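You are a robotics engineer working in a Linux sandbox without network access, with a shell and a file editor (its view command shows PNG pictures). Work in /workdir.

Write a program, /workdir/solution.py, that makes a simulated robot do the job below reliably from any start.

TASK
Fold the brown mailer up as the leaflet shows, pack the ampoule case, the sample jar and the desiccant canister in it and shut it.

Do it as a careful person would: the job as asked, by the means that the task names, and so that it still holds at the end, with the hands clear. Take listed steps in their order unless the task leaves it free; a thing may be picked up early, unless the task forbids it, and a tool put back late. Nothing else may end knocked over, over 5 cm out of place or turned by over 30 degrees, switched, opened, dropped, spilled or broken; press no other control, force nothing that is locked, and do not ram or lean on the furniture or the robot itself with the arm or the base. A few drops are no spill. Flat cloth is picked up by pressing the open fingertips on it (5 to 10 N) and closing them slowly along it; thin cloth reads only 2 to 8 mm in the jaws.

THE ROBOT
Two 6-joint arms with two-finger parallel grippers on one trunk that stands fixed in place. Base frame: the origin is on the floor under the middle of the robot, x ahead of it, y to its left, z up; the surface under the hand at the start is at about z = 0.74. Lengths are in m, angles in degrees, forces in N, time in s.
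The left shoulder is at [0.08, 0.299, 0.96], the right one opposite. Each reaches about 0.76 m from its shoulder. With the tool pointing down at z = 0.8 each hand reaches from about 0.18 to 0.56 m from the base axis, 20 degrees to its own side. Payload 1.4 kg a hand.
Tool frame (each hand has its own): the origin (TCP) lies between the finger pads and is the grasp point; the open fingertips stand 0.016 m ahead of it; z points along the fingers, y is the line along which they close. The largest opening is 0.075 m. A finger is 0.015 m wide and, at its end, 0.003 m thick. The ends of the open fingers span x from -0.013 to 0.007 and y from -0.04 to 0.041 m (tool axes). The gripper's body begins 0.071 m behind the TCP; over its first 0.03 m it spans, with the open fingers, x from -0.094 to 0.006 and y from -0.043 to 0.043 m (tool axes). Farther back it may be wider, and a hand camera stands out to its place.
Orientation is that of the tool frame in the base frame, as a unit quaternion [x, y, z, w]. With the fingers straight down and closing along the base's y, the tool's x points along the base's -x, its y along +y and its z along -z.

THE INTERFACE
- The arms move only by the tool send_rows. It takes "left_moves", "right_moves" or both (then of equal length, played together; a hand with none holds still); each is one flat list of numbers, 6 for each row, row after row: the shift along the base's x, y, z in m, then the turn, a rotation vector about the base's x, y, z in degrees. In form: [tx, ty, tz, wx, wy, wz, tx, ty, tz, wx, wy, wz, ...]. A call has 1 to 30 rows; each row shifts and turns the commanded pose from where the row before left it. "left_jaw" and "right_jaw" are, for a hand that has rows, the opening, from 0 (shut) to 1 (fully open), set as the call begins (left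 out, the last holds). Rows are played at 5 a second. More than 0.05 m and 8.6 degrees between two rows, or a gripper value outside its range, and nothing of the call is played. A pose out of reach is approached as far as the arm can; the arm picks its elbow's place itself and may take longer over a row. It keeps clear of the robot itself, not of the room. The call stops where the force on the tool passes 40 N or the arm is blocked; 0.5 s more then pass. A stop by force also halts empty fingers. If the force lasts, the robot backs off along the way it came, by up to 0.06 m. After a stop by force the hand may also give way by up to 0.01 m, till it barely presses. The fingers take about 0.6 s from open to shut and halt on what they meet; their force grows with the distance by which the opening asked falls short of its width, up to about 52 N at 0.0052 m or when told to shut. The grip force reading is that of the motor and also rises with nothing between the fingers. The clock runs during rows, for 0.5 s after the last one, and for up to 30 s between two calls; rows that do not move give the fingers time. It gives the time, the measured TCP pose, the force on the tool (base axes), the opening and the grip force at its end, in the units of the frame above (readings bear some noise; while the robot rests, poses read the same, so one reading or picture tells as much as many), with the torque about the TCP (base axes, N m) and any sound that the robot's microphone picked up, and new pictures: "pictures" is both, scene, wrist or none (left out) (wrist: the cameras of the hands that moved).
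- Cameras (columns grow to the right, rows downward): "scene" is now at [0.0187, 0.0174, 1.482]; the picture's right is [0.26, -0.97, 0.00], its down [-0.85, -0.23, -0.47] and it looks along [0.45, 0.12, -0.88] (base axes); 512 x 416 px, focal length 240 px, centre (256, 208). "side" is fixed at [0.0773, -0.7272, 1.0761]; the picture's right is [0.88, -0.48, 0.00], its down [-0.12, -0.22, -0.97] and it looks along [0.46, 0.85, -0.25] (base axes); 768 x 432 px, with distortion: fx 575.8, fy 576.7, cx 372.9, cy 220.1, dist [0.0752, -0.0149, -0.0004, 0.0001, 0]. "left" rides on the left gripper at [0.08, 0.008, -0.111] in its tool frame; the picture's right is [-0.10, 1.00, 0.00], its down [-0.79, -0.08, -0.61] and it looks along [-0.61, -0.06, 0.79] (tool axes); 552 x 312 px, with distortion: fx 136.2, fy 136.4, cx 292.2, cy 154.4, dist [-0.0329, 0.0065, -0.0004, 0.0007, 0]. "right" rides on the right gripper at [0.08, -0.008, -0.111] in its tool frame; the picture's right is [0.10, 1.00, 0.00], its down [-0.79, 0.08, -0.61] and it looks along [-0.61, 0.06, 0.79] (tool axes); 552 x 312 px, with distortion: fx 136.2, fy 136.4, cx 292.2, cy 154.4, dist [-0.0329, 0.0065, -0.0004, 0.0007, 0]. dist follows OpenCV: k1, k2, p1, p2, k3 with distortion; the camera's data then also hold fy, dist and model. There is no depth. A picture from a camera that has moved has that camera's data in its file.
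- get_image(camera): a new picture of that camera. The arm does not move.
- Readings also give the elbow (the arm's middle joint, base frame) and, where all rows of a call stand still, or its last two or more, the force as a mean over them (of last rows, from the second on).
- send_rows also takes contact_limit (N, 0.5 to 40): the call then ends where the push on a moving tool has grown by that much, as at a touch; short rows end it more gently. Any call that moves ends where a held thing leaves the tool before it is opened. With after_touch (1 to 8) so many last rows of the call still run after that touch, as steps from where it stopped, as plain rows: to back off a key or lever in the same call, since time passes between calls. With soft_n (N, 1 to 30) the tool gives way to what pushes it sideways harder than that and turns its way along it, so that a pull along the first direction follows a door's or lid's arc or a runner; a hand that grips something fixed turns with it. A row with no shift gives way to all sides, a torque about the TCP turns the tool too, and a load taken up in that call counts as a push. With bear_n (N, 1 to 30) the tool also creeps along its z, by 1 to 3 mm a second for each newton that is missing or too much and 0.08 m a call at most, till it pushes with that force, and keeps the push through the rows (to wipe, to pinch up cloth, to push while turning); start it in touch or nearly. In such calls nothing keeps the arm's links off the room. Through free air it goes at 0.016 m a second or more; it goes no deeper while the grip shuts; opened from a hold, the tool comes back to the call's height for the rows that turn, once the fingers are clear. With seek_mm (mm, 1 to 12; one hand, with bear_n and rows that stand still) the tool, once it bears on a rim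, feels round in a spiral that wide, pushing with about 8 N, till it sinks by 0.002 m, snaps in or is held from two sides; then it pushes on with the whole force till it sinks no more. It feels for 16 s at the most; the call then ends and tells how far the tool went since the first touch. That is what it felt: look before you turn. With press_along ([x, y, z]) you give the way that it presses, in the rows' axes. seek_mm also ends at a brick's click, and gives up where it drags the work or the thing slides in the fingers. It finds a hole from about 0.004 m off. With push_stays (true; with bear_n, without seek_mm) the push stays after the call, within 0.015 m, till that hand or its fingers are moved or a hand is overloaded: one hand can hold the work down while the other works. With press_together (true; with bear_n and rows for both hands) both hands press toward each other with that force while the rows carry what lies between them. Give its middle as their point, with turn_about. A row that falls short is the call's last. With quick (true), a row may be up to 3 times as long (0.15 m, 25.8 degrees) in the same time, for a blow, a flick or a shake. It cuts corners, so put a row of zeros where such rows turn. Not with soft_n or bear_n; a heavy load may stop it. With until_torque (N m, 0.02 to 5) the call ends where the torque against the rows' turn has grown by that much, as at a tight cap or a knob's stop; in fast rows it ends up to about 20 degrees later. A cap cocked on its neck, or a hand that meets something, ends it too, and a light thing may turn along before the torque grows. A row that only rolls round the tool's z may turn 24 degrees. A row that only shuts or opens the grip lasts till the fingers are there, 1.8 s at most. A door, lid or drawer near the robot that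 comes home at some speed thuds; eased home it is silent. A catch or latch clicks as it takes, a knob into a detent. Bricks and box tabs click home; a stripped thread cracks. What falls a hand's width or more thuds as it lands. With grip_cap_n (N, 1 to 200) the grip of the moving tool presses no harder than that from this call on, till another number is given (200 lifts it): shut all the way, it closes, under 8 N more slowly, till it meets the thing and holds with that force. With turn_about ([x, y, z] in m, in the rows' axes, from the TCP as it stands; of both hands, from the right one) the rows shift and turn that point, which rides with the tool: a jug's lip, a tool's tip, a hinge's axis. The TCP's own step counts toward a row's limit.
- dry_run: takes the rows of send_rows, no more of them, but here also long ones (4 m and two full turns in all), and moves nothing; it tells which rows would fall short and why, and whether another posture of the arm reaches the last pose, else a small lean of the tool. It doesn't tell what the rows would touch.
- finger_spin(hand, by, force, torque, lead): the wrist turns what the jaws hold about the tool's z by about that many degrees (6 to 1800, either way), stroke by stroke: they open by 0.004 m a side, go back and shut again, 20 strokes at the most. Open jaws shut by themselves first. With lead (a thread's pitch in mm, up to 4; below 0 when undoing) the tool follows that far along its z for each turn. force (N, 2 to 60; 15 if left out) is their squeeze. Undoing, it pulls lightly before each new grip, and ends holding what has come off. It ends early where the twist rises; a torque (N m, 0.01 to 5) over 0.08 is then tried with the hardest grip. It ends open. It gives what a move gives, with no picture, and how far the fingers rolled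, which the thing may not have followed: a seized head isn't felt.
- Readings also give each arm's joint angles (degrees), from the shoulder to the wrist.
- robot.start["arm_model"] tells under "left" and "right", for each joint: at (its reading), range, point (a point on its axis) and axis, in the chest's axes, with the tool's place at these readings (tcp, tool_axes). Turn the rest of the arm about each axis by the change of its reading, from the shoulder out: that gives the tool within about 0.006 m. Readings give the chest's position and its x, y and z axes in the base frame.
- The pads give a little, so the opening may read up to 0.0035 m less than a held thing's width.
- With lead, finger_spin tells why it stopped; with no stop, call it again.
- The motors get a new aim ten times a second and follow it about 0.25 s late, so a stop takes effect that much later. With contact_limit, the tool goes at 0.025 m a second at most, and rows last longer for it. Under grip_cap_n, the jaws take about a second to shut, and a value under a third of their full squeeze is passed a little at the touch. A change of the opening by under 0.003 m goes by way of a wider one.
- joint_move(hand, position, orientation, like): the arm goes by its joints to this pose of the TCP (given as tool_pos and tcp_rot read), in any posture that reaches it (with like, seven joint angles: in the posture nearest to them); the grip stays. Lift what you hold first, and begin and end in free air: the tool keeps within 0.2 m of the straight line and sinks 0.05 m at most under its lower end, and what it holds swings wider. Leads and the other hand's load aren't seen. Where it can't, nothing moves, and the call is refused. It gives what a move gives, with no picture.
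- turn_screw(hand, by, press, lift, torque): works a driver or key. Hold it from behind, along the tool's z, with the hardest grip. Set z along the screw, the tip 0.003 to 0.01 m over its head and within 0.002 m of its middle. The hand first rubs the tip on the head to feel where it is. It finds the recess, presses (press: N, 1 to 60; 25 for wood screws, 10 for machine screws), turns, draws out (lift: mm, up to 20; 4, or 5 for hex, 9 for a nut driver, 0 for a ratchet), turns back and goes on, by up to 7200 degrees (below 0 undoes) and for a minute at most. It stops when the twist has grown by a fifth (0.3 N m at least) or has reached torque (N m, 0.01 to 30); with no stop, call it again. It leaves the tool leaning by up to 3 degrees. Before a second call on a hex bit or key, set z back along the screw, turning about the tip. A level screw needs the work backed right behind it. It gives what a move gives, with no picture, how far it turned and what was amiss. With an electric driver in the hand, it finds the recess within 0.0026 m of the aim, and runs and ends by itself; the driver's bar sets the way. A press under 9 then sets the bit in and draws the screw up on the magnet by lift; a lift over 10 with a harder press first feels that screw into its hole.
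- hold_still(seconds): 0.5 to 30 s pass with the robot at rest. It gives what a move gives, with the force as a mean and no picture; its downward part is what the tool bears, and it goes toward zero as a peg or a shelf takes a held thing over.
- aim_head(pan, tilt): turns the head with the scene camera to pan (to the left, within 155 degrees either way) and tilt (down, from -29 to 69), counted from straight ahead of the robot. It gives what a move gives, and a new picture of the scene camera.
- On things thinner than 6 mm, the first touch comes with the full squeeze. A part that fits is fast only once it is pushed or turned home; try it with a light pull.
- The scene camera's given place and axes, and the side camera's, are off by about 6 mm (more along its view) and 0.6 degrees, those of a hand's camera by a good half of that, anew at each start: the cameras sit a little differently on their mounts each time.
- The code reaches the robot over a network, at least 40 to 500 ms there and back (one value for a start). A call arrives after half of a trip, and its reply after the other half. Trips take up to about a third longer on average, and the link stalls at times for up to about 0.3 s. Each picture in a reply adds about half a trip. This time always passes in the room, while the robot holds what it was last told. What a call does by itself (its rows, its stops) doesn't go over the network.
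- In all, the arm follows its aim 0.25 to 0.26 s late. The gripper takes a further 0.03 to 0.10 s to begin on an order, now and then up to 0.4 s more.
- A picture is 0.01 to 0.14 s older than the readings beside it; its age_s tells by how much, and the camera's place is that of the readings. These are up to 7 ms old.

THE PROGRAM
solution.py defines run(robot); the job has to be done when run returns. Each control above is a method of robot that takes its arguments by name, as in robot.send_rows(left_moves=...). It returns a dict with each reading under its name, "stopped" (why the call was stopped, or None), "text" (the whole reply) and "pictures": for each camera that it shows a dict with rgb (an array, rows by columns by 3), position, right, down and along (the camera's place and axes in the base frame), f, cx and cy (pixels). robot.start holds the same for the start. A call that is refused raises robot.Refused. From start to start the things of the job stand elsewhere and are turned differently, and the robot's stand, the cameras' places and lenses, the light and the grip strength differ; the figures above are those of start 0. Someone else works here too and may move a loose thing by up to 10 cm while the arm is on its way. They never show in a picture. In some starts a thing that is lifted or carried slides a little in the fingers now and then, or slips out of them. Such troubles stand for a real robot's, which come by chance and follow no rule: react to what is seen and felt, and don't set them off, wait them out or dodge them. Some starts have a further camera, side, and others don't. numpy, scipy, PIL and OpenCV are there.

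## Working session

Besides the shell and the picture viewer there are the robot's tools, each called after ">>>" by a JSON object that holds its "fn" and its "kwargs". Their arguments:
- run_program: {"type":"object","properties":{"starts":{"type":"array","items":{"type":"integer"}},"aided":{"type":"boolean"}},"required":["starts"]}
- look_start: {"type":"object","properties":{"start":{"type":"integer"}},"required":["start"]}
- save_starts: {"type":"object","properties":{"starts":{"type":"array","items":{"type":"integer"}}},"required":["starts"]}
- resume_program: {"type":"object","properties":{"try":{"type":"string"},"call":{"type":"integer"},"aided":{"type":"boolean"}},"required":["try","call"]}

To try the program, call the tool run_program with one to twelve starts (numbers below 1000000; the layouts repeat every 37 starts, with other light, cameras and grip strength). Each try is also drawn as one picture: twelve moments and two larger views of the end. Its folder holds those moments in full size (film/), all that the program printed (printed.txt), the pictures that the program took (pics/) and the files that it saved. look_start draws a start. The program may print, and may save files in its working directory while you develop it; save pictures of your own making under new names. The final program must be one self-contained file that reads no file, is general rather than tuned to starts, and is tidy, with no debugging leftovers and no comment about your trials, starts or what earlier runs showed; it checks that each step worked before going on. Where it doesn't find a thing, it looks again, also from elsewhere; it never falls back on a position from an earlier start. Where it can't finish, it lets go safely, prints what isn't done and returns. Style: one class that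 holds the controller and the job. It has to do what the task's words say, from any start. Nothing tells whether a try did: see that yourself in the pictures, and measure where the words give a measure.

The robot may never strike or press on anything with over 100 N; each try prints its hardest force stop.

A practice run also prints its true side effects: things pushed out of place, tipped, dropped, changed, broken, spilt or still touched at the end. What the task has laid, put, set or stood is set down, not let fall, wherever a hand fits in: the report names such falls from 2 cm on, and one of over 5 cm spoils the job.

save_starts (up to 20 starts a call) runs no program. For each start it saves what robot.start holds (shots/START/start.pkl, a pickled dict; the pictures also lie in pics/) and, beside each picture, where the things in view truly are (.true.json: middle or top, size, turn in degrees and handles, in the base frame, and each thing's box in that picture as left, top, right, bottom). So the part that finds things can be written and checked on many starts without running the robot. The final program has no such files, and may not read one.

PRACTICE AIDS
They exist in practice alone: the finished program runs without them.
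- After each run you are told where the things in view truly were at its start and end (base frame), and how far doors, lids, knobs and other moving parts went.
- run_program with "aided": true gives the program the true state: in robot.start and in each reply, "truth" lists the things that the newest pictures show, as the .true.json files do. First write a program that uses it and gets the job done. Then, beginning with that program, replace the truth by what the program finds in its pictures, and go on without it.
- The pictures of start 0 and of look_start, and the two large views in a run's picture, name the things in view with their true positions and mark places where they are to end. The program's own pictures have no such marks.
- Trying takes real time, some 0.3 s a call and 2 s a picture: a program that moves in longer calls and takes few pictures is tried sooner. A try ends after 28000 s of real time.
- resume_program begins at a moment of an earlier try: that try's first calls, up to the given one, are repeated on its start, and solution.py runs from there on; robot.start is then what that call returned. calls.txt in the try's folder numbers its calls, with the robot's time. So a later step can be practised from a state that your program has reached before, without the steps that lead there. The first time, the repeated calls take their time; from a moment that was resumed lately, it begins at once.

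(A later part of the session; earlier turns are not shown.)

```bash
cd /workdir; sed -n 258,287p p6.py; cat p4.py
```

```text
                self.go(hand, [self.straddle(hand, 88, 4, 2, 38, gap + 6 * (gap < 50), 32, 1.5)[0]],
                        15, jaw=gap, braced=True)
            stages = ((20, 42, 36, 0), (35, 42, 39, 0), (50, 42, 42, 0), (66, 34, 43, 1), (82, 24, 44, 2))
            self.go(hand, [self.straddle(hand, 90, rim, 12, lean, 56.5, reach, hug=hug)[0]
                           for rim, lean, reach, hug in stages], 15, braced=True)
        else:
            matrix, half = attitude(90, 15, 42 * s), 37.5 * np.array([-s * cosd(42), 0, sind(42)])
            lower = [around(hinge, a, r, matrix, push=push) for a, r, push in
                     ((angle - 14, 80, 0), (angle - 6, 60, 0), ((angle + 90) / 2, 46, 2), (90, 34, 3))]
            self.hop(hand, lower[0][0] + half + (10 * s, 0, 25), matrix, 110, jaw=75)
            self.go(hand, [(point + half, matrix, force) for point, _, force in lower], 15, braced=True)
            self.go(hand, [self.straddle(hand, 90, 82, 12, 24, 56, 44, hug=2)[0]], 10, jaw=56, braced=True)
        for inner, lean in ((28, 15), (48, 8)):
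            waypoint, gap = self.straddle(hand, 90, 96, inner, lean, reach=47, push=3, hug=2)
            self.go(hand, [waypoint], 10, jaw=gap, braced=True)
            self.wait(5)

    def squeeze_side(self, hand):
        """Squeeze the double wall and draw it down, so that its tabs find their slots."""
        s, height = -SIDE[hand], 11

        def astride(gap, z, outward=0, down=0):
            return (s * (94.8 - gap / 2), 0, z), attitude(90, 12), (s * outward, 0, -down)

        if self.crease(hand + ' outer') < 80:
            self.roll_side(hand)
        else:
            self.hop(hand, *astride(18, 85)[:2], 100, jaw=36)
            self.go(hand, [astride(18, 50), astride(22, 30)], 12)
        self.go(hand, [astride(36, 14, -2, 2), astride(26, height, 0, 1)], 8, jaw=36, braced=True)
    # ------------------------------------------------------------ moving

    def restart(self, hand):
        """Take the hand's present place as the one it was sent to."""
        self.sent[hand] = self.read(hand)
        self.angles[hand], self.slack[hand] = inverse(hand, self.sent[hand])[0], np.zeros(6)
        self.aim[hand] = (self.tip(hand), FREE)

    def at(self, point, matrix, force=FREE):
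        """A waypoint given in the mailer's frame: fingertips there, pushing with that force."""
        box = self.box()
        return box @ pose(point, matrix), box[:3, :3] @ force

    def command(self, hand, tip, force):
        """The pose to send so that the soft, sticky joints bring the fingertips there and push with that force."""
        angles = self.motor_angles(hand, tip)[0]
        levers = self.levers(hand, angles)
        give = (1 + FLEX) * levers @ force / STIFFNESS
        angles = angles + give / max(norm(np.radians(give) @ levers) / MOST_GIVE, 1)
        self.slack[hand] = np.clip(self.slack[hand] + 3 * (angles - self.angles[hand]), -FRICTION, FRICTION)
        self.angles[hand] = angles
        return forward(hand, np.clip(angles + self.slack[hand], LOWEST + 1, HIGHEST - 1))[0]

    def route(self, hand, waypoints, step):
        """The waypoints with enough others between them for one row each."""
        path, (a, pull) = [], self.aim[hand]
        for b, push in waypoints:
            shares = norm(b[:3, 3] - a[:3, 3]) / step, norm(rotvec(b @ inv(a))) / 6.5, norm(push - pull) / 5
            count = int(max(shares) + 0.99)
            path += [(blend(a, b, t), pull + t * (push - pull)) for t in np.linspace(0, 1, max(count, 1) + 1)[1:]]
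            a, pull = b, push
        return path

    def plan_rows(self, routes, rest, braced):
        """The rows for these routes, each with the number of its waypoint; a braced hand pushes against the other."""
        rows = []
        for i in range(max(map(len, routes.values())) + rest):
            goals = {}
            for hand, route in routes.items():
                self.aim[hand] = route[min(i, len(route) - 1)]
                goals[hand] = self.command(hand, *self.aim[hand])
                if braced:
                    tip, press = self.aim[OTHER[hand]]
                    goals[OTHER[hand]] = self.command(OTHER[hand], tip, press - self.aim[hand][1] * (0.5, 0.5, 0))
            steps = {h: np.r_[(goal - self.sent[h])[:3, 3] / 1000, rotvec(goal @ inv(self.sent[h]))]
                     for h, goal in goals.items()}
            parts = 1 + int(max(max(norm(s[:3]) / 0.049, norm(s[3:]) / 8.5) for s in steps.values()))
            rows += parts * [(i, {h: s / parts for h, s in steps.items()})]
            self.sent.update(goals)
        return rows

    def send(self, rows, jaws, **options):
        """Play some rows; gives why they were stopped, or None."""
        self.jaw.update(jaws)
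        options.update({h + '_moves': [float(v) for row in rows for v in row[h]] for h in rows[0]})
        options.update({h + '_jaw': float(np.clip(gap / 75, 0, 1)) for h, gap in jaws.items()})
        self.now = self.robot.send_rows(**options)
        self.clicks += (self.now.get('heard') or '').count('click')
        if self.now['stopped']:
            self.adrift.update(HANDS)
            for hand in HANDS:
                self.restart(hand)
        shortfalls = re.findall(r'(left|right) hand out of reach.*?short by ([\d.]+) m and ([\d.]+)', self.now['text'])
        for hand, shift, turn in shortfalls:
            self.adrift.add(hand)
            if float(shift) > 0.012 or float(turn) > 5:
                self.restart(hand)
                raise RuntimeError(f'the {hand} hand fell short of its aim')
        return self.now['stopped']

    def holding_down(self, busy):
        """The waypoint at which a hand that is not busy goes on pushing."""
        return {hand: [aim] for hand, aim in self.aim.items() if hand not in busy and aim[1].any()}

    def move(self, paths, step=35, jaws=(), rest=0, braced=False, pictures='none', again=2, **options):
        """Take one or both hands through their waypoints; a stop that leaves the work undisturbed is got over."""
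        routes = {hand: self.route(hand, waypoints, step) for hand, waypoints in paths.items()}
        rows = self.plan_rows(routes, rest, braced)
        holding = self.holding_down(paths)
        for first in range(0, len(rows), 30):
            reason = self.send([row for _, row in rows[first:first + 30]], dict(jaws),
                               pictures=pictures if first + 30 >= len(rows) else 'none', **options)
            if not reason:
                continue
            row = re.search(r'row (\d+)', reason)
            done = rows[min(first + int(row[1]) - 1, len(rows) - 1)][0] if row else 0
            remainder = {h: route[min(done, len(route) - 1):] for h, route in routes.items()}
            behind = max(norm((aims[0][0] - self.tip(h))[:3, 3]) for h, aims in {**remainder, **holding}.items())
            blocked = 'blocked' in reason and not any(f'({h} hand' in reason for h in holding)
            if blocked or behind > 15 + step or not (again and row):
                raise RuntimeError(reason)
            if holding:
                self.move(holding, again=0)
            return self.move(remainder, step, jaws, rest, braced, pictures, again - 1, **options)

    def go(self, hand, waypoints, step=35, jaw=None, **options):
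        """Take one hand through waypoints that are given in the mailer's frame."""
        self.move({hand: [self.at(*w) for w in waypoints]}, step, {} if jaw is None else {hand: jaw}, **options)

    def both(self, waypoints, step=20, jaw=None, **options):
        """Take both hands through waypoints; these come from a function of the hand."""
        self.move({h: [self.at(*w) for w in waypoints(h)] for h in HANDS}, step,
                  {} if jaw is None else dict.fromkeys(HANDS, jaw), **options)

    def follow(self, hand, waypoints, offset=FREE, gain=0.6, **options):
        """Push from waypoint to waypoint, each shifted by a share of what the tips lacked; gives the last shift."""
        for point, matrix, force in waypoints:
            self.go(hand, [(point + offset, matrix, force)], 8, braced=True, **options)
            lack = point - self.where(hand)
            if norm(lack) > 22:
                raise RuntimeError(f'the {hand} hand has strayed from its way')
            offset = np.clip(offset + gain * lack, -15, 15)
        return offset

    def grip(self, hands, gap, rows=3, again=2, **options):
        """Work the jaws with the arms at rest; after a stop, a hand that held down does so again."""
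        holding = self.holding_down(hands)
        reason = self.send([dict.fromkeys(hands, np.zeros(6))] * rows, dict.fromkeys(hands, gap), **options)
        if reason and not again:
            raise RuntimeError(reason)
        if reason:
            if holding:
                self.move(holding, again=0)
            self.grip(hands, gap, rows, again - 1, **options)

    def wait(self, seconds):
        self.now = self.robot.hold_still(seconds=seconds)

    def reaches(self, hand, tip, spare=12):
        """Whether the arm can take that pose and keep clear of its own plate."""
        angles, reach = self.motor_angles(hand, tip)
        if reach < spare or (angles < LOWEST + 5).any() or (angles > HIGHEST - 5).any():
            return False
        spheres = arm_spheres(hand, angles, 40)[:-6]
        return (norm((abs(spheres[:, :3] - PLATE_MIDDLE) - PLATE_HALF).clip(0), axis=1) - spheres[:, 3]).min() > 12

    def crossing(self, hand, start, end):
        """Poses from one to another, the wrist turning as its joints can."""
        a, b = self.motor_angles(hand, start)[0], self.motor_angles(hand, end)[0]
        count = int(max(abs(b - a).max() / 25, norm((end - start)[:3, 3]) / 40)) + 2
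        return [start] + [pose(blend(start, end, t)[:3, 3], self.tool(hand, a + t * (b - a), self.x)[:3, :3])
                          for t in np.linspace(0, 1, count)[1:-1]] + [end]

    def flight(self, hand, tip, lowest):
        """Waypoints up, over and down, as high as it takes to keep clear of the card."""
        here, card = self.aim[hand][0], self.card()
        for height in TABLE + np.arange(lowest, 240, 25):
            path = self.crossing(hand, *(shifted(f, (0, 0, max(height - f[2, 3], 0))) for f in (here, tip)))
            room = [apart(self.spheres(hand, frame, self.jaw[hand]), card) if len(card) else np.inf for frame in path]
            if min(room) >= min(15, room[0] - 3, room[-1] - 3):
                break
        rises, sinks = int(height > here[2, 3] + 1), int(height > tip[2, 3] + 1)
        return [(frame, FREE) for frame in path[:1] * 2 * rises + path[1:-1] + path[-1:] * 2 * sinks + [tip]]

    def fly(self, tips, height, jaw=None, **options):
        """Take hands to poses in the base frame, crossing at that height at least."""
        self.move({h: self.flight(h, tip, height) for h, tip in tips.items()}, 42,
                  {} if jaw is None else dict.fromkeys(tips, jaw), **options)

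    def hop(self, hand, point, matrix, height, jaw=None, **options):
        self.fly({hand: self.at(point, matrix)[0]}, height, jaw, **options)

    def press(self, hand, spot, matrix, force):
        """Come down on a spot with shut fingers, and keep pushing."""
        point = np.add(spot, (0, 0, 3 * abs(matrix[2, 1]) + 7 * abs(matrix[2, 0])))
        self.go(hand, [(point + (0, 0, z), matrix) for z in (25, 7, 0)] + [(point, matrix, (0, 0, -force))], 25, jaw=0)
        if norm(self.where(hand) - point) > 25:
            raise RuntimeError(f'the {hand} hand slipped off what it should press')

    def release(self, hands, distance=30):
        """Stop pushing, and draw back: upright hands straight up, leaning ones along their fingers."""
        paths = {}
        for hand in hands:
            tip = self.aim[hand][0]
            back = np.array([0, 0, 1]) if tip[2, 2] < -0.8 else -tip[:3, 2]
            paths[hand] = [(tip, FREE), (shifted(tip, distance * back), FREE)]
        self.move(paths)

    def let_go(self):
        """After a setback: take the load off, open what grips and draw back; the hand that holds down goes last."""
        for hand in sorted(HANDS, key=lambda h: -self.aim[h][1][2]):
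            self.move({hand: [(self.tip(hand), FREE)]})
            gripping = self.gap(hand) > self.jaw[hand] + 1 or 1 < self.gap(hand) < 15
            self.grip([hand], self.gap(hand) + 16 * gripping, grip_cap_n=200)
            if self.tip(hand)[2, 3] < TABLE + 190:
                self.release([hand], 45)

    def settle(self, hands):
        """In free air, make sure of the commands of hands that were stopped or fell short."""
        for hand in self.adrift.intersection(hands):
            self.restart(hand)
            self.now = self.robot.joint_move(hand=hand, position=self.now[hand + '_tool_pos'],
                                             orientation=self.now[hand + '_tcp_rot'],
                                             like=self.now[hand + '_joint angles'])
            self.adrift.remove(hand)

    def park(self, hands, **options):
        """Take hands out of the way, and out of the head camera's view."""
        self.fly({h: pose((330, 292 * SIDE[h], TABLE + 320), attitude(0, 28)) for h in hands}, 190, **options)
        self.settle(hands)

    def stand_by(self, hands=HANDS, height=130):
        """Take hands beside the mailer, where their cameras see it."""
        box = self.box()
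        x, y = np.clip(box[:2, 3], (350, -40), (450, 130))
        self.fly({h: pose((x, y + SIDE[h] * (170 + 120 * max(SIDE[h] * box[1, 1], 0)), TABLE + height),
                          attitude(-60 * SIDE[h], 10)) for h in hands}, 110, pictures='both')
        self.settle(hands)

    @staticmethod
    def attempt(what, *steps):
        """Whether these steps go through without a setback."""
        try:
            for step in steps:
                step()
        except RuntimeError as setback:
            print(f'Setback with {what}: {setback}')
            return False
        return True

    def until(self, what, done, step, check, tries=3):
        """Repeat a step until a check shows that it has worked."""
        for _ in range(tries):
            if done():
                return
            remedies = self.let_go, lambda: self.park(['left']), lambda: self.park(['right'])
            if not any(self.attempt(what, first, check) for first in (step, *remedies)):
                raise RuntimeError(f'lost track of {what}')
        if not done():
            raise RuntimeError(f'could not manage {what}')

    # ------------------------------------------------------------ feeling and bending panels

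    def frame(self, name, changes=()):
        """A panel's frame in the mailer's, with some creases at other angles than now."""
        changes = dict(changes)
        return panel_frames(np.eye(4), [changes.get(n, self.crease(n)) for n in INDEX])[NAMES.index(name)]

    @staticmethod
    def standoff(name, spot, matrix):
        """How far behind a spot of a panel the tips of shut fingers are when the fingers touch it."""
        outline = SHUT @ matrix.T
        over = panel_at(outline + (*spot[:2], 0)) == NAMES.index(name)
        over[:4] = True
        return outline[over, 2].max()

    def behind(self, name, angle, spot, matrix, push=0, crease=None):
        """A waypoint with the shut fingers at a spot of a panel's outside, its crease or another at that angle."""
        frame = self.frame(name, {crease or name: angle})
        return apply(frame, (*spot, -self.standoff(name, spot, frame[:3, :3].T @ matrix))), matrix, push * frame[:3, 2]

    def felt(self, hand, name, angle):
        """The angle, near the given one, at which a panel lies against the fingers."""
        for _ in range(4):
            tip = inv(self.box() @ self.frame(name, {name: angle})) @ self.tip(hand)
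            angle += atand(tip[2, 3] + self.standoff(name, tip[:2, 3], tip[:3, :3]), radius_of(name, tip[:2, 3]))
        return angle

    def bend(self, hand, name, angle, goal, spot, matrix, stride=25):
        """Push a panel round its crease in strides, each with the force that the last one showed to be needed."""
        needed, extra = SPRING * LENGTH[name] / radius_of(name, spot), 0
        for _ in range(int((goal - angle) / stride) + 5):
            aim = min(angle + stride, goal + 2)
            self.go(hand, [self.behind(name, a, spot, matrix, needed + extra) for a in np.linspace(angle, aim, 4)[1:]],
                    15, braced=True)
            angle = self.felt(hand, name, aim)
            extra = np.clip(self.effort(hand) @ self.frame(name, {name: angle})[:3, 2] - needed, -1.5, 12)
            if angle > goal - 3:
                break
        return angle
```

```bash
cd /workdir; cat p5.py
```

```text
    # ------------------------------------------------------------ getting ready

    def survey(self):
        """Find the blank and the things, get to know the arms, and choose where to work."""
        self.park(HANDS)
        self.now = self.robot.aim_head(pan=0, tilt=62)
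        self.search(self.shoot('scene'))
        self.inspect(cameras=['scene'], spread=14)
        self.calibrate()
        self.look_round(THINGS)
        self.inspect()
        self.map_bench([self.shoot(camera) for camera in CAMERAS])
        self.choose_places()

    def calibrate(self):
        """Learn each arm's errors by looking at its own fingers and at the blank, in several postures."""
        looks = dict.fromkeys(HANDS, 0)
        for aside, height, heading, pitch, lean, gap in 2 * POSTURES:
            x, y = np.clip(apply(self.box(), MIDDLE)[:2], (370, -20), (440, 100))
            self.fly({h: pose((x, y + aside * SIDE[h], TABLE + height),
                              attitude(-heading * SIDE[h], pitch, -lean * SIDE[h])) for h in HANDS},
                     60, gap, pictures='both')
            if not self.fit_card(self.shoot('scene')):
                self.inspect(cameras=['scene'])
            for hand in HANDS:
                picture = self.shoot(hand)
                self.fit_fingers(picture)
                looks[hand] += self.fit_card(picture)
            if min(looks.values()) >= 3:
                return
        raise RuntimeError("the hands' cameras do not make out the blank")

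    def look_round(self, names):
        """Look for things all over the bench: with the head, and then with the hands from place to place."""
        self.park(HANDS, pictures='both')
        scores = {name: self.find(name, [self.shoot('scene')]) for name in names}
        for x, y, heading in OUTLOOKS:
            unsure = [name for name in names if scores[name] < SURE]
            if unsure:
                self.fly({h: pose((x, y * SIDE[h], TABLE + 200), attitude(heading * SIDE[h])) for h in HANDS},
                         200, pictures='both')
                pictures = [self.shoot(camera) for camera in CAMERAS]
                scores.update({name: self.find(name, pictures, to_beat=scores[name]) for name in unsure})
        for name in names:
            if scores[name] <= LIKELY:
                raise RuntimeError(f'the {name} is nowhere to be seen')

    def locate(self, name):
        """Find a thing again, first about where it was."""
        if self.find(name, [self.shoot(camera) for camera in CAMERAS], self.things[name]) <= LIKELY:
            self.look_round([name])

    def lack(self, chart, frames, points, wanted):
        """By how much a chart falls short of what is wanted, at the worst of these points in any of these frames."""
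        return max(wanted - self.charted(chart, [apply(frame, points) for frame in frames]).min(), 0)

    def elbow_room(self, spheres):
        return (self.charted(self.room, spheres) - spheres[:, 3]).min()

    def sliding(self, goal):
        """Frames on the blank's way to a place: it is shifted first, and then turned about its middle."""
        start, end = self.box() @ pose(MIDDLE), on_table(goal) @ pose(MIDDLE)
        shift = (end - start)[:3, 3]
        between = shifted(start, shift)
        frames = [blend(start, between, t) for t in np.linspace(0, 1, int(norm(shift) / 40) + 2)]
        frames += [blend(between, end, t) for t in np.linspace(0, 1, int(norm(rotvec(end @ inv(start))) / 12) + 2)[1:]]
        return [frame @ pose(-MIDDLE) for frame in frames]

    def choose_places(self):
        """Choose where the mailer is to lie across for its walls, and where straight for all the rest."""
        outline = CORNERS[:, :3]

        def across(place):
            frames, turn = [on_table(place)], wrap(self.x[BOX][2] - place[2])
            turning = [frames[0] @ about(MIDDLE, (0, 0, angle)) for angle in np.linspace(0, turn, 9)]
            tips = [(hand, frames[0] @ pose(*on_line(v, z, lean)))
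                    for hand, v, z, lean in (('left', -130, 40, -52), ('right', 290, 15, 55))]
            arms = np.vstack([self.spheres(*tip)[:-12] for tip in tips])
            hard = sum(not self.reaches(hand, shifted(tip, (0, 0, z))) for hand, tip in tips for z in (0, 50))
            return (3 * self.lack(self.room, turning, outline, 8) + 2 * max(30 - self.elbow_room(arms), 0)
                    + 3 * self.lack(self.footing, frames, patch(-60, 60, -125, 290), 25)
                    + abs(place - (405, 95, 180)) @ (0.3, 0.1, 2) + 1.5 * max(388 - place[0], 0) + 300 * hard)

        def straight(place):
            frames = [on_table(place)]
            return (3 * self.lack(self.room, frames, patch(-220, 220, -60, 170), 10)
                    + self.lack(self.room, frames, patch(-340, 340, -60, 130), 0)
                    + 3 * self.lack(self.footing, frames, patch(-150, 150, -70, 60), 20)
                    + abs(place - (422, 55, -90)) @ (0.5, 0.2, 0))

        places = list(itertools.product(range(360, 446, 12), range(-40, 181, 20), range(156, 189, 8)))
        self.across = min(np.array(places), key=across)
        places = [(x, y, -90) for x in range(410, 451, 6) for y in range(-35, 111, 15) if x + y / 2 > 420]
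        self.straight = min(np.array(places), key=straight)
        turning = [blend(on_table(self.across), on_table(self.straight), t) for t in np.linspace(0, 1, 9)]
        self.keep_free((self.sliding(self.across), outline), (turning, patch(-218, 218, -55, 55)),
                       (turning[:1], patch(-65, 60, -210, 390)), (turning[-1:], patch(-245, 245, -110, 110)),
                       (turning[-1:], patch(-170, 170, -200, 180)))

    def keep_free(self, *areas):
        """Chart how far each spot is from the areas that the work needs; each is some frames and points in them."""
        used, corner = np.zeros(self.room.shape, np.uint8), np.subtract(*BENCH[:2])
        for frames, points in areas:
            for frame in frames:
                spots = (apply(frame, points)[:, :2] - corner) / BENCH[2]
                cv2.fillConvexPoly(used, cv2.convexHull(np.round(spots[:, ::-1]).astype(np.int32)), 1)
        self.spare = signed_distance(used)

    def lay_out(self):
        self.until('laying out the blank', lambda: self.is_at(self.across, 16, 5), self.slide, self.look, 10)

    def slide(self):
        """Press on the flat blank with both hands and take it toward its place, as far as they can follow it."""
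        def pressing(hand, point):
            pitch = 28 * ramp(stretch(hand, point), 420, 620) - 22 * ramp(-point[0], -320, -260)
            tip = pose(point + (0, 0, CARD + 7 * abs(sind(pitch))), attitude(bearing(hand, point), pitch))
            poses = [shifted(tip, (0, 0, z)) for z in (0, 45, 110)]
            on_bench = self.charted(self.footing, [point])[0] > 30
            if on_bench and self.reaches(hand, tip, 25) and self.reaches(hand, poses[1]):
                return tip, np.vstack([self.spheres(hand, frame) for frame in poses])

        def abreast(left, right):
            between = (left[0] - right[0])[:3, 3]
            return between[1] if norm(between) > 150 and apart(left[1], right[1]) > 35 else 0

        frames = self.sliding(self.across)
        ways = {h: [[pressing(h, apply(frame, (*spot, 0))) for frame in frames] for spot in SPOTS] for h in HANDS}
        options = []
        for left, right in itertools.product(*ways.values()):
            widths = [abreast(a, b) if a and b else 0 for a, b in zip(left, right)]
            count = np.argmax(np.r_[widths, 0] < 90)
            if count > 1:
                upright = min(-tip[2, 2] for tip, _ in left[:count] + right[:count])
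                options.append((count + upright + min(*widths[:count], 220) / 100, count, dict(left=left, right=right)))
        if not options:
            raise RuntimeError('the blank is out of reach')
        _, count, ways = max(options, key=lambda option: option[0])
        self.drag({h: [tip for tip, _ in ways[h][:count]] for h in HANDS})

    def drag(self, tips):
        """Press with both hands and take them along together, pulling as hard as the bench's friction needs."""
        down = np.array((0, 0, -5.0))

        def pulling(a, b):
            shift = (b - a)[:3, 3] * (1, 1, 0)
            return [(blend(a, b, t), down + 3 * shift / (norm(shift) + 1)) for t in (1 / 3, 2 / 3, 1)]

        def lag(hand):
            return (self.aim[hand][0] - self.tip(hand))[:3, 3] * (1, 1, 0)

        def between_tips():
            left, right = (self.tip(h)[:2, 3] for h in HANDS)
            return on_table((*(left + right) / 2, atand(*(left - right)[::-1])))

        self.fly({h: shifted(tips[h][0], (0, 0, 45)) for h in HANDS}, 70, jaw=0)
        self.move({h: [(shifted(tips[h][0], (0, 0, 8)), FREE), (tips[h][0], FREE), (tips[h][0], down)]
                   for h in HANDS}, 15)
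        held = inv(between_tips()) @ self.box()
        paths = {h: sum(map(pulling, tips[h], tips[h][1:]), []) for h in HANDS}
        for first in range(0, len(paths['left']), 15):
            self.move({h: paths[h][first:first + 15] for h in HANDS}, rest=1, again=0)
            if max(norm(lag(h)) for h in HANDS) > 30:
                break
        for _ in range(3):
            if 6 < max(norm(lag(h)) for h in HANDS) < 30:
                self.move({h: [(self.aim[h][0], self.aim[h][1] + 0.13 * lag(h))] for h in HANDS}, rest=1, again=0)
        self.assume_at(between_tips() @ held)
        self.move({h: [(self.tip(h), down), (self.tip(h), FREE), (shifted(self.tip(h), (0, 0, 45)), FREE)]
                   for h in HANDS})

    # ------------------------------------------------------------ handling the things

    def grasp(self, name, place, hand, pitch, any_way=False):
        """The cost and the pose of the best way for a hand to hold a thing that stands at a place."""
        length, width = THINGS[name][:2]
        ahead, best = bearing(hand, place), (np.inf, None)
        others = [(*p[:2], TABLE + 8, THINGS[n][0] / 2) for n, p in self.things.items() if n != name]
        others = np.vstack([self.card(), *others])
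        lengthwise = length > width and not any_way
        for heading in place[2] + np.array((0, 180)) if lengthwise else ahead + np.arange(-90, 91, 30):
            tip = on_table((*place[:2], heading)) @ holding(pitch)
            if self.reaches(hand, tip, 20) and self.reaches(hand, hovering(tip), 20):
                low, high = (self.spheres(hand, frame, width + 28)[:-12] for frame in (tip, hovering(tip)))
                room = min(apart(low, others) + 15, self.elbow_room(low), self.elbow_room(high) + 10)
                missed = sum(norm((tip - old)[:3, 3]) < 15 and norm(rotvec(tip @ inv(old))) < 10 for old in self.tried)
                cost = abs(wrap(heading - ahead)) / 15 + abs(pitch - PITCH) + stretch(hand, place) / 50
                best = min(best, (cost + 3 * max(25 - room, 0) + 30 * missed, tip), key=lambda option: option[0])
        return best

    def grasps(self, name, place, pitches):
        """The ways to take a thing, the best first: cost, pose, hand and pitch."""
        ways = [(*self.grasp(name, place, hand, pitch), hand, pitch) for hand in HANDS for pitch in pitches]
        return sorted((option for option in ways if np.isfinite(option[0])), key=lambda option: option[0])

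    def packing_cost(self, name, place):
        return min(self.grasp(name, place, hand, PITCH)[0] for hand in HANDS)

    def take(self, name, hand, tip):
        """Look at a thing from close by, and grip it about as the pose says."""
        place, (length, width, _, _) = self.things[name], THINGS[name]
        self.tried.append(tip)
        self.park(sorted(self.adrift | {OTHER[hand]}))
        self.fly({hand: hovering(tip)}, 110, width + 28, pictures='wrist')
        seen = any(self.find(name, [self.shoot(camera)], place) > LIKELY for camera in (hand, 'scene'))
        turn = wrap(2 * (self.things[name][2] - place[2])) / 2 if length > width else 0
        tip = on_table((*self.things[name][:2], turn)) @ inv(on_table((*place[:2], 0))) @ tip
        if not (seen and self.reaches(hand, tip, 6)) or norm(self.things[name][:2] - place[:2]) > 25:
            raise RuntimeError(f'the {name} is not where it was')
        place = self.things[name]
        self.move({hand: [(shifted(tip, (0, 0, 38)), FREE)]}, 15, rest=1, pictures='wrist')
        self.find(name, [self.shoot(hand)], place, SURE)
        if norm(self.things[name][:2] - place[:2]) > 12:
            raise RuntimeError(f'the {name} has moved')
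        self.move({hand: [(tip, FREE)]}, 15)
        self.grip([hand], 0, 7, grip_cap_n=25)
        self.check_hold(name, hand)
        self.tried.clear()

    def check_hold(self, name, hand):
        if not -6 < self.gap(hand) - THINGS[name][1] < 4:
            raise RuntimeError(f'the {name} is not in the fingers')

    def set_down(self, name, hand, tip, height):
        """Carry the held thing at that height, stand it down where the pose says, and leave it."""
        self.fly({hand: shifted(tip, (0, 0, 25))}, height, again=0)
        self.check_hold(name, hand)
        self.move({hand: [(tip, FREE), (tip, np.array((0, 0, -3.0)))]}, 8, rest=2, again=0)
        self.things[name] = self.put[name] = standing(tip)
        self.move({hand: [(tip, FREE)]})
        self.grip([hand], THINGS[name][1] + 16, grip_cap_n=200)
        self.move({hand: [(shifted(tip, (0, 0, height)), FREE), (shifted(hovering(tip), (0, 0, height - 40)), FREE)]},
                  25, pictures='both')

    def is_aside(self, name):
        """Whether a thing is out of the way of the work and in easy reach, or as nearly so as it could be put."""
        place = self.things[name]
        clear = self.charted(self.spare, [place])[0] > THINGS[name][0] / 2 + 6
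        return (clear and min(stretch(h, place) for h in HANDS) < 610
                or name in self.put and norm(place[:2] - self.put[name][:2]) < 15)

    def set_aside(self, name):
        """Move a thing to the nearest free spot, if possible one from which it can be packed."""
        place, half = self.things[name], THINGS[name][0] / 2
        spots = cells(*BENCH[:2], 16).reshape(-1, 2)
        others = np.array([p[:2] for n, p in self.things.items() if n != name])
        lacks = ((self.charted(self.spare, spots), half + 18, 1.5), (self.charted(self.room, spots), 60, 1),
                 (self.charted(self.room, spots), 100, 0.3), (self.charted(self.footing, spots), half + 25, 2),
                 (cdist(spots, others).min(1), half + 60, 1), (spots[:, 0], 305, 0.5))
        crowding = sum(weight * (wanted - values).clip(0) for values, wanted, weight in lacks)
        for _, tip, hand, pitch in self.grasps(name, place, PITCHES):
            far = stretch(hand, spots)
            cost = crowding + 0.2 * (far - 490).clip(0) + 2 * (far - 590).clip(0) + norm(spots - place[:2], axis=1) / 30
            options = [(cost[i], *self.grasp(name, spots[i], hand, pitch, True)) for i in np.argsort(cost)[:25]]
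            options = [(a + b + min(self.packing_cost(name, standing(goal)), 200) / 4, goal)
                       for a, b, goal in options if goal is not None]
            if options:
                self.take(name, hand, tip)
                return self.set_down(name, hand, min(options, key=lambda option: option[0])[1], 40)
        raise RuntimeError(f'the {name} cannot be reached')

    def clear_bench(self):
        for name in THINGS:
            self.until(f'setting the {name} aside', lambda: self.is_aside(name), lambda: self.set_aside(name),
                       lambda: self.locate(name), 5)
        self.look()

    def is_inside(self, name):
        return (abs(apply(inv(self.box()), (*self.things[name][:2], 0))[:2]) < (70, 40)).all()

    def stow(self, name):
        """Carry a thing low to the mailer's side, lift it over, and stand it in its place."""
        ways, (u, v) = self.grasps(name, self.things[name], PITCHES), THINGS[name][3]
        straight_in = [option for option in ways if option[3] == PITCH and option[0] < ways[0][0] + 40]
        if not straight_in:
            return self.set_aside(name)
        _, tip, hand, _ = straight_in[0]
        self.take(name, hand, tip)
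        beside, inside = (self.box() @ pose(point, rot((0, 0, 90))) @ holding(PITCH)
                          for point in ((-175 * SIDE[hand], v, 35), (u, v, CARD)))
        self.fly({hand: beside}, 40, again=0)
        self.set_down(name, hand, inside, 85)

    def pack(self):
        self.keep_free(([self.box()], patch(-170, 170, -200, 180)))
        for name in THINGS:
            self.until(f'packing the {name}', lambda: self.is_inside(name), lambda: self.stow(name),
                       lambda: self.locate(name), 7)
        self.look()
```

```bash
cd /workdir; cat exp.py; cat old/stub.py; cat dev.py; cat lg.sh; cat ed.py; cat mk.sh
```

```text
from dev import *
class Exp(Dev):
    only=None
class Back(Dev):
    only=[3]
class Lid(Dev):
    def work(s):
        s.pinched=set(); s.creased=False; s.look(); s.straight=s.x[BOX].copy(); s.fold_wings(); s.shut_lid()
RESUME=[('runs/066_start32/st58.pkl',Back),('runs/066_start0/st289.pkl',Lid)]
import os,sys; os.environ['OMP_NUM_THREADS']=os.environ['OPENBLAS_NUM_THREADS']='1'; sys.path.insert(0,'/workdir')
import traceback,pickle
import dev,exp
def run(robot):
    cls,state=exp.Exp,None
    if robot.start['time']>1:
        def far(c):
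            l=pickle.load(open('/workdir/'+c[0],'rb'))['last']
            return abs(l['time']-robot.start['time'])/100+sum(abs(a-b)*20 for h in dev.HANDS for a,b in zip(l[h+'_tool_pos'],robot.start[h+'_tool_pos']))
        state,cls=min(exp.RESUME,key=far); state='/workdir/'+state
    P=cls(robot,state)
    try: P.work()
    except dev.Stop: pass
    except Exception: P.say(traceback.format_exc()[-900:])
    P.done()
import os,sys,pickle,time,traceback,re,numpy as np,cv2
from job import *
import job
np.set_printoptions(precision=1,suppress=True,linewidth=220)
TN={'front wall':'front','back wall':'back','lid':'lid','tuck flap':'tuck'}
for h in HANDS: TN.update({h+' front ear':h+' front ear',h+' back ear':h+' back ear',h+' lid wing':h+' wing',h+' outer wall':h+' outer',h+' wall top':h+' rim',h+' inner wall':h+' inner'})
I=lambda v:','.join('%d'%round(a) for a in v)
def short(n): w=n.split(); return n if len(w)==1 else w[0][0].upper()+(''.join(a[0] for a in w[1:]) if len(w)>2 else w[1][:3])
def truth_of(T):
    A={};B=None;C={}
    for t in T:
        if t['name']=='brown mailer': B=np.array([t['centre'][0]*1e3,t['centre'][1]*1e3,t['yaw'],t['tilt']])
        elif t['name'] in THINGS: C[t['name']]=np.r_[np.array(t['centre'])*1e3-(0,0,740),t['yaw'],t['tilt']]
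        elif 'now' in t and t['name'][13:] in TN: A[TN[t['name'][13:]]]=t['now']
    for t in T:
        w=t['name'].split()[-2:]
        if w[-1]=='ear' and w[0] not in A and B is not None:
            a=np.array(t['axis'])*np.sign(t['axis'][2]+1e-9)
            if a[2]>.03: A[w[0]]=atand(a[2],(a@rot((0,0,B[2])))[1]*(1 if w[0]=='back' else -1))
    return B,A,C
def overlay(P,pic,k=2,x=None):
    im=cv2.resize(np.ascontiguousarray(pic['rgb'][...,::-1]),None,fx=k,fy=k,interpolation=cv2.INTER_CUBIC)
    for p in P.card_edges(pic,P.x if x is None else x)[0]: cv2.circle(im,tuple(np.round((p+0.5)*k-0.5).astype(int).tolist()),1,(255,0,255),-1)
    return im
SKIP=('go','follow','attempt','both','hop','fly','move','<lambda>','press','release','bend','park','stand_by','look','grip','pinch','send','wait','<listcomp>','<genexpr>','shoot','until')
def caller():
    f=sys._getframe(2); via=''
    while f.f_code.co_name in SKIP:
        if f.f_code.co_name in('press','release','bend','park','stand_by','fly','pinch'): via=f.f_code.co_name
        f=f.f_back
    return f.f_code.co_name+('/'+via if via else '')
class Tap:
    def __init__(s,r,n=0): s.r=r; s.start=r.start; s.log=[]; s.n=n; s.Refused=getattr(r,'Refused',Exception); s.truth=r.start.get('truth',[])
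    def __getattr__(s,name):
        def f(**k):
            r=getattr(s.r,name)(**k); s.n+=name!='dry_run'; s.log.append((s.n,name,k,{a:b for a,b in r.items() if a!='pictures'}))
            if r.get('truth'): s.truth=r['truth']
            return r
        return f
class Stop(Exception): pass
class Dev(Packer):
    only=None; stop=None
    def __init__(s,robot,state=None):
        if state: s.robot=Tap(robot); s.now=robot.start
        else: super().__init__(Tap(robot)); s.true={}; s.shown={}
        s.f=open('out.txt','w'); s.data=[]; s.cpu=time.process_time()
        if state:
            d=pickle.load(open(state,'rb')); s.robot.n=d.pop('n'); last=d.pop('last'); s.tried=[]; s.__dict__.update(d); s.shown={}; s.creased=s.creased if isinstance(s.creased,set) else set()
            for h in HANDS:
                new=s.read(h); s.now=last; old=s.read(h); s.now=robot.start
                if norm((new-old)[:3,3])>2:
                    dq=inverse(h,new)[0]-inverse(h,old)[0]; s.sent[h]=forward(h,inverse(h,s.sent[h])[0]+dq)[0]; s.angles[h]=s.angles[h]+dq; s.aim[h]=(s.tip(h),s.aim[h][1]); s.say('RESYNC',h,I((new-old)[:3,3]))
        job.print=s.shout
    def shout(s,*a): s.say('!!',*a); print(*a)
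    def state(s): return dict({k:v for k,v in s.__dict__.items() if k not in('robot','now','f','data','cpu')},n=s.robot.n,last={k:v for k,v in s.now.items() if k!='pictures'})
    def save(s): pickle.dump(s.state(),open('st%d.pkl'%s.robot.n,'wb'))
    def say(s,*a): print(*a,file=s.f,flush=True)
    def tr(s):
        B,A,C=truth_of(s.robot.truth); s.true.update(A)
        A={short(k):'%.0f'%(round(v)+0) for k,v in sorted(A.items())}
        if B is not None: A['M']='%d,%d,%d/%d'%tuple(B)
        for k,v in C.items(): A[k.split()[1][:3]]='%d,%d,%d,%d/%d'%tuple(v)
        out=' '.join(k+'='+v for k,v in A.items() if s.shown.get(k,'0')!=v); s.shown.update(A); return out
    def send(s,rows,jaws,**o):
        why=super().send(rows,jaws,**o)
        if why: s.say(s.robot.n,'STOP',caller(),why[:170])
        for l in s.now['text'].split('\n'):
            if any(w in l for w in('heard','short by','meet')): s.say(s.robot.n,'  ',l[:150])
        return why
    def move(s,paths,*a,**o):
        w=caller(); B=inv(s.box())
        try: super().move(paths,*a,**o)
        finally:
            free=w.split('/')[-1] in('park','stand_by','fly','release'); t=s.tr()
            e={h:(B@s.tip(h)-B@paths[h][-1][0])[:3,3] for h in paths}
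            if not free or t or max(map(norm,e.values()))>8:
                s.say(s.robot.n,w,*['%s %s e%s F%s%s'%(h[0].upper(),I((B@s.tip(h))[:3,3]),I(e[h]),I(s.effort(h)),' g%.0f'%s.gap(h) if s.gap(h)>.5 else '') for h in paths],t)
    def grip(s,hands,gap,*a,**o):
        w=caller()
        try: super().grip(hands,gap,*a,**o)
        finally: s.say(s.robot.n,w,'grip',*['%.1f/%.0fN'%(s.gap(h),s.now[h+'_finger_force']) for h in hands],s.tr())
    def keep(s,kind,pics,**k):
        B,A,C=truth_of(s.robot.truth); s.true.update(A)
        s.data.append(dict(kind=kind,n=s.robot.n,pics=[{a:b for a,b in p.items() if a not in('tone','brown','light')} for p in pics],x=s.x.copy(),cov=s.cov.copy(),mount=s.mount,B=B,true=dict(s.true),fresh=set(A),C=C,things=dict(s.things),now={a:b for a,b in s.now.items() if a!='pictures'},**k))
    def inspect(s,*guesses,cameras=CAMERAS,spread=4):
        doubts=list(dict.fromkeys(k for g in guesses for k in g))
        s.keep('inspect',[s.shoot(c) for c in cameras],doubts=doubts,guesses=guesses,spread=spread); s.fits=[]; t=time.process_time()
        try: super().inspect(*guesses,cameras=cameras,spread=spread)
        finally:
            B,A,C=truth_of(s.robot.truth)
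            s.say(s.robot.n,'SEE',I(s.x[BOX]),'' if B is None else 'err '+I(np.r_[s.x[BOX][:2]-B[:2],wrap(s.x[BOX][2]-B[2])]),*['%s=%.0f%s'%(short(k),s.crease(k),'(%.0f)'%A[k] if k in A else '') for k in doubts],*s.fits,'%.1fs'%(time.process_time()-t),s.tr()); s.fits=None
    def fit_card(s,p):
        if s.__dict__.get('fits') is None: s.keep('fit',[p])
        ok=super().fit_card(p); t=p['name'][0]+'!'*(not ok)
        if s.__dict__.get('fits') is None: s.say(s.robot.n,'fit',t,I(s.x[BOX]))
        else: s.fits.append(t)
        return ok
    def search(s,*a,**k): super().search(*a,**k); s.say(s.robot.n,'SEARCH',I(s.x[BOX]))
    def spot(s,*a): r=super().spot(*a); s.scores.append('%s%.2f'%(a[0]['name'][0],r[0])); return r
    def find(s,name,pictures,near=None,to_beat=LIKELY):
        s.keep('find',pictures,name=name,near=near); s.scores=[]; r=super().find(name,pictures,near,to_beat); ok=r>to_beat; C=truth_of(s.robot.truth)[2]
        s.say(s.robot.n,'find',name.split()[1],*s.scores,*([I(s.things[name])] if ok else ['NOT']),*(['err',I(np.r_[s.things[name][:2]-C[name][:2],(s.things[name][2]-C[name][3]+90)%180-90 if 'case' in name else []])] if ok and name in C else [])); return r
    def settle(s,hands):
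        a=s.adrift&set(hands); super().settle(hands)
        if a: s.say(s.robot.n,'settle',*[h[0]+' '+I((s.read(h)-s.sent[h])[:3,3]) for h in a],s.now['stopped'] or '')
    def choose_places(s): super().choose_places(); s.say('PLACES',s.across,s.straight)
    def until(s,what,done,step,check,tries=3):
        def go():
            s.save(); s.say('--',what,'call',s.robot.n,'t=%.0f cpu=%.0f'%(s.now['time'],time.process_time()-s.cpu))
            if s.stop and s.stop in what: raise Stop
            step()
        super().until(what,done,go,check,tries)
    def stages(s):
        def wrapped(i,f):
            def g(): s.save(); s.say('== stage',i,'call',s.robot.n,'t=%.0f'%s.now['time']); f()
            return g
        return [(n,wrapped(i,f)) for i,(n,f) in enumerate(super().stages()) if s.only is None or i in s.only]
    def done(s):
        s.save(); s.say('END call',s.robot.n,'t=%.0f cpu=%.0f'%(s.now['time'],time.process_time()-s.cpu),s.tr()); s.f.close()
        pickle.dump(s.robot.log,open('log.pkl','wb')); pickle.dump(s.data,open('data.pkl','wb'))
def revive(d,cls=Packer):
    """a Packer in the state of a kept record, and its pictures"""
    P=cls.__new__(cls); P.x=d['x'].copy(); P.cov=d['cov'].copy(); P.mount=d['mount']; P.things=dict(d['things']); P.now=dict(d['now'],pictures={p['name']:p for p in d['pics']})
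    P.tip=lambda h:P.tool(h,inverse(h,P.read(h))[0],P.x)@TIP
    return P,[P.shoot(p['name']) for p in d['pics']]
# lg.sh RUN START FROM TO
awk -v a=${3:-0} -v b=${4:-9999} '{n=$1+0; if(n>0)c=n; if(c>=a&&c<=b)print}' runs/$1_start$2/out.txt | grep -v " fit \|let_go grip" | sed 's/stopped in row/row/; s/the force on the tool passed its limit at//; s/(the readings are from after the stop)//; s/; the commanded pose is now.*//' | cut -c1-${W:-200}
def sub(f,a,b,n=1):
    s=open(f).read(); assert s.count(a)>=1,(f,a); assert n==0 or s.count(a)==1,('many',f,a); open(f,'w').write(s.replace(a,b))
def between(f,a,b,new):
    s=open(f).read(); i=s.index(a); j=s.index(b,i) if b else len(s); open(f,'w').write(s[:i]+new+s[j:])
cd /workdir; cat p0.py p1.py p2.py p3.py p4.py p5.py p6.py > job.py
```

```bash
cd /workdir; grep -n "== stage\|^--\|!!" runs/081_start123/out.txt | cut -c1-170; cat runs/080_start123/printed.txt
```

```text
1:== stage 0 call 0 t=0
19:== stage 1 call 6 t=15
20:-- setting the ampoule case aside call 6 t=15 cpu=3
32:-- setting the desiccant canister aside call 17 t=36 cpu=4
45:== stage 2 call 29 t=60
46:-- laying out the blank call 29 t=60 cpu=5
52:-- laying out the blank call 34 t=73 cpu=6
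57:== stage 3 call 39 t=85
58:-- the front wall call 39 t=85 cpu=7
71:-- the front wall call 52 t=120 cpu=8
85:-- the back wall call 69 t=160 cpu=9
106:== stage 4 call 94 t=238
107:-- turning the mailer call 94 t=238 cpu=11
114:== stage 5 call 102 t=262
115:-- the right ears call 102 t=262 cpu=12
138:-- the left ears call 128 t=315 cpu=12
162:-- the right side call 156 t=370 cpu=13
179:-- the left side call 178 t=414 cpu=14
197:-- locking the right side call 200 t=455 cpu=15
214:-- locking the right side call 219 t=487 cpu=16
229:-- locking the right side call 238 t=519 cpu=18
244:-- locking the right side call 257 t=552 cpu=19
260:-- locking the right side call 276 t=584 cpu=20
277:!! Gave up: could not manage locking the right side. Not done: folding in the ears and locking the sides, packing the things, folding the wings, shutting the lid.
Gave up: could not manage the back wall. Not done: raising the front and back walls, turning the mailer, folding in the ears and locking the sides, packing the things, folding the wings, shutting the lid.
```

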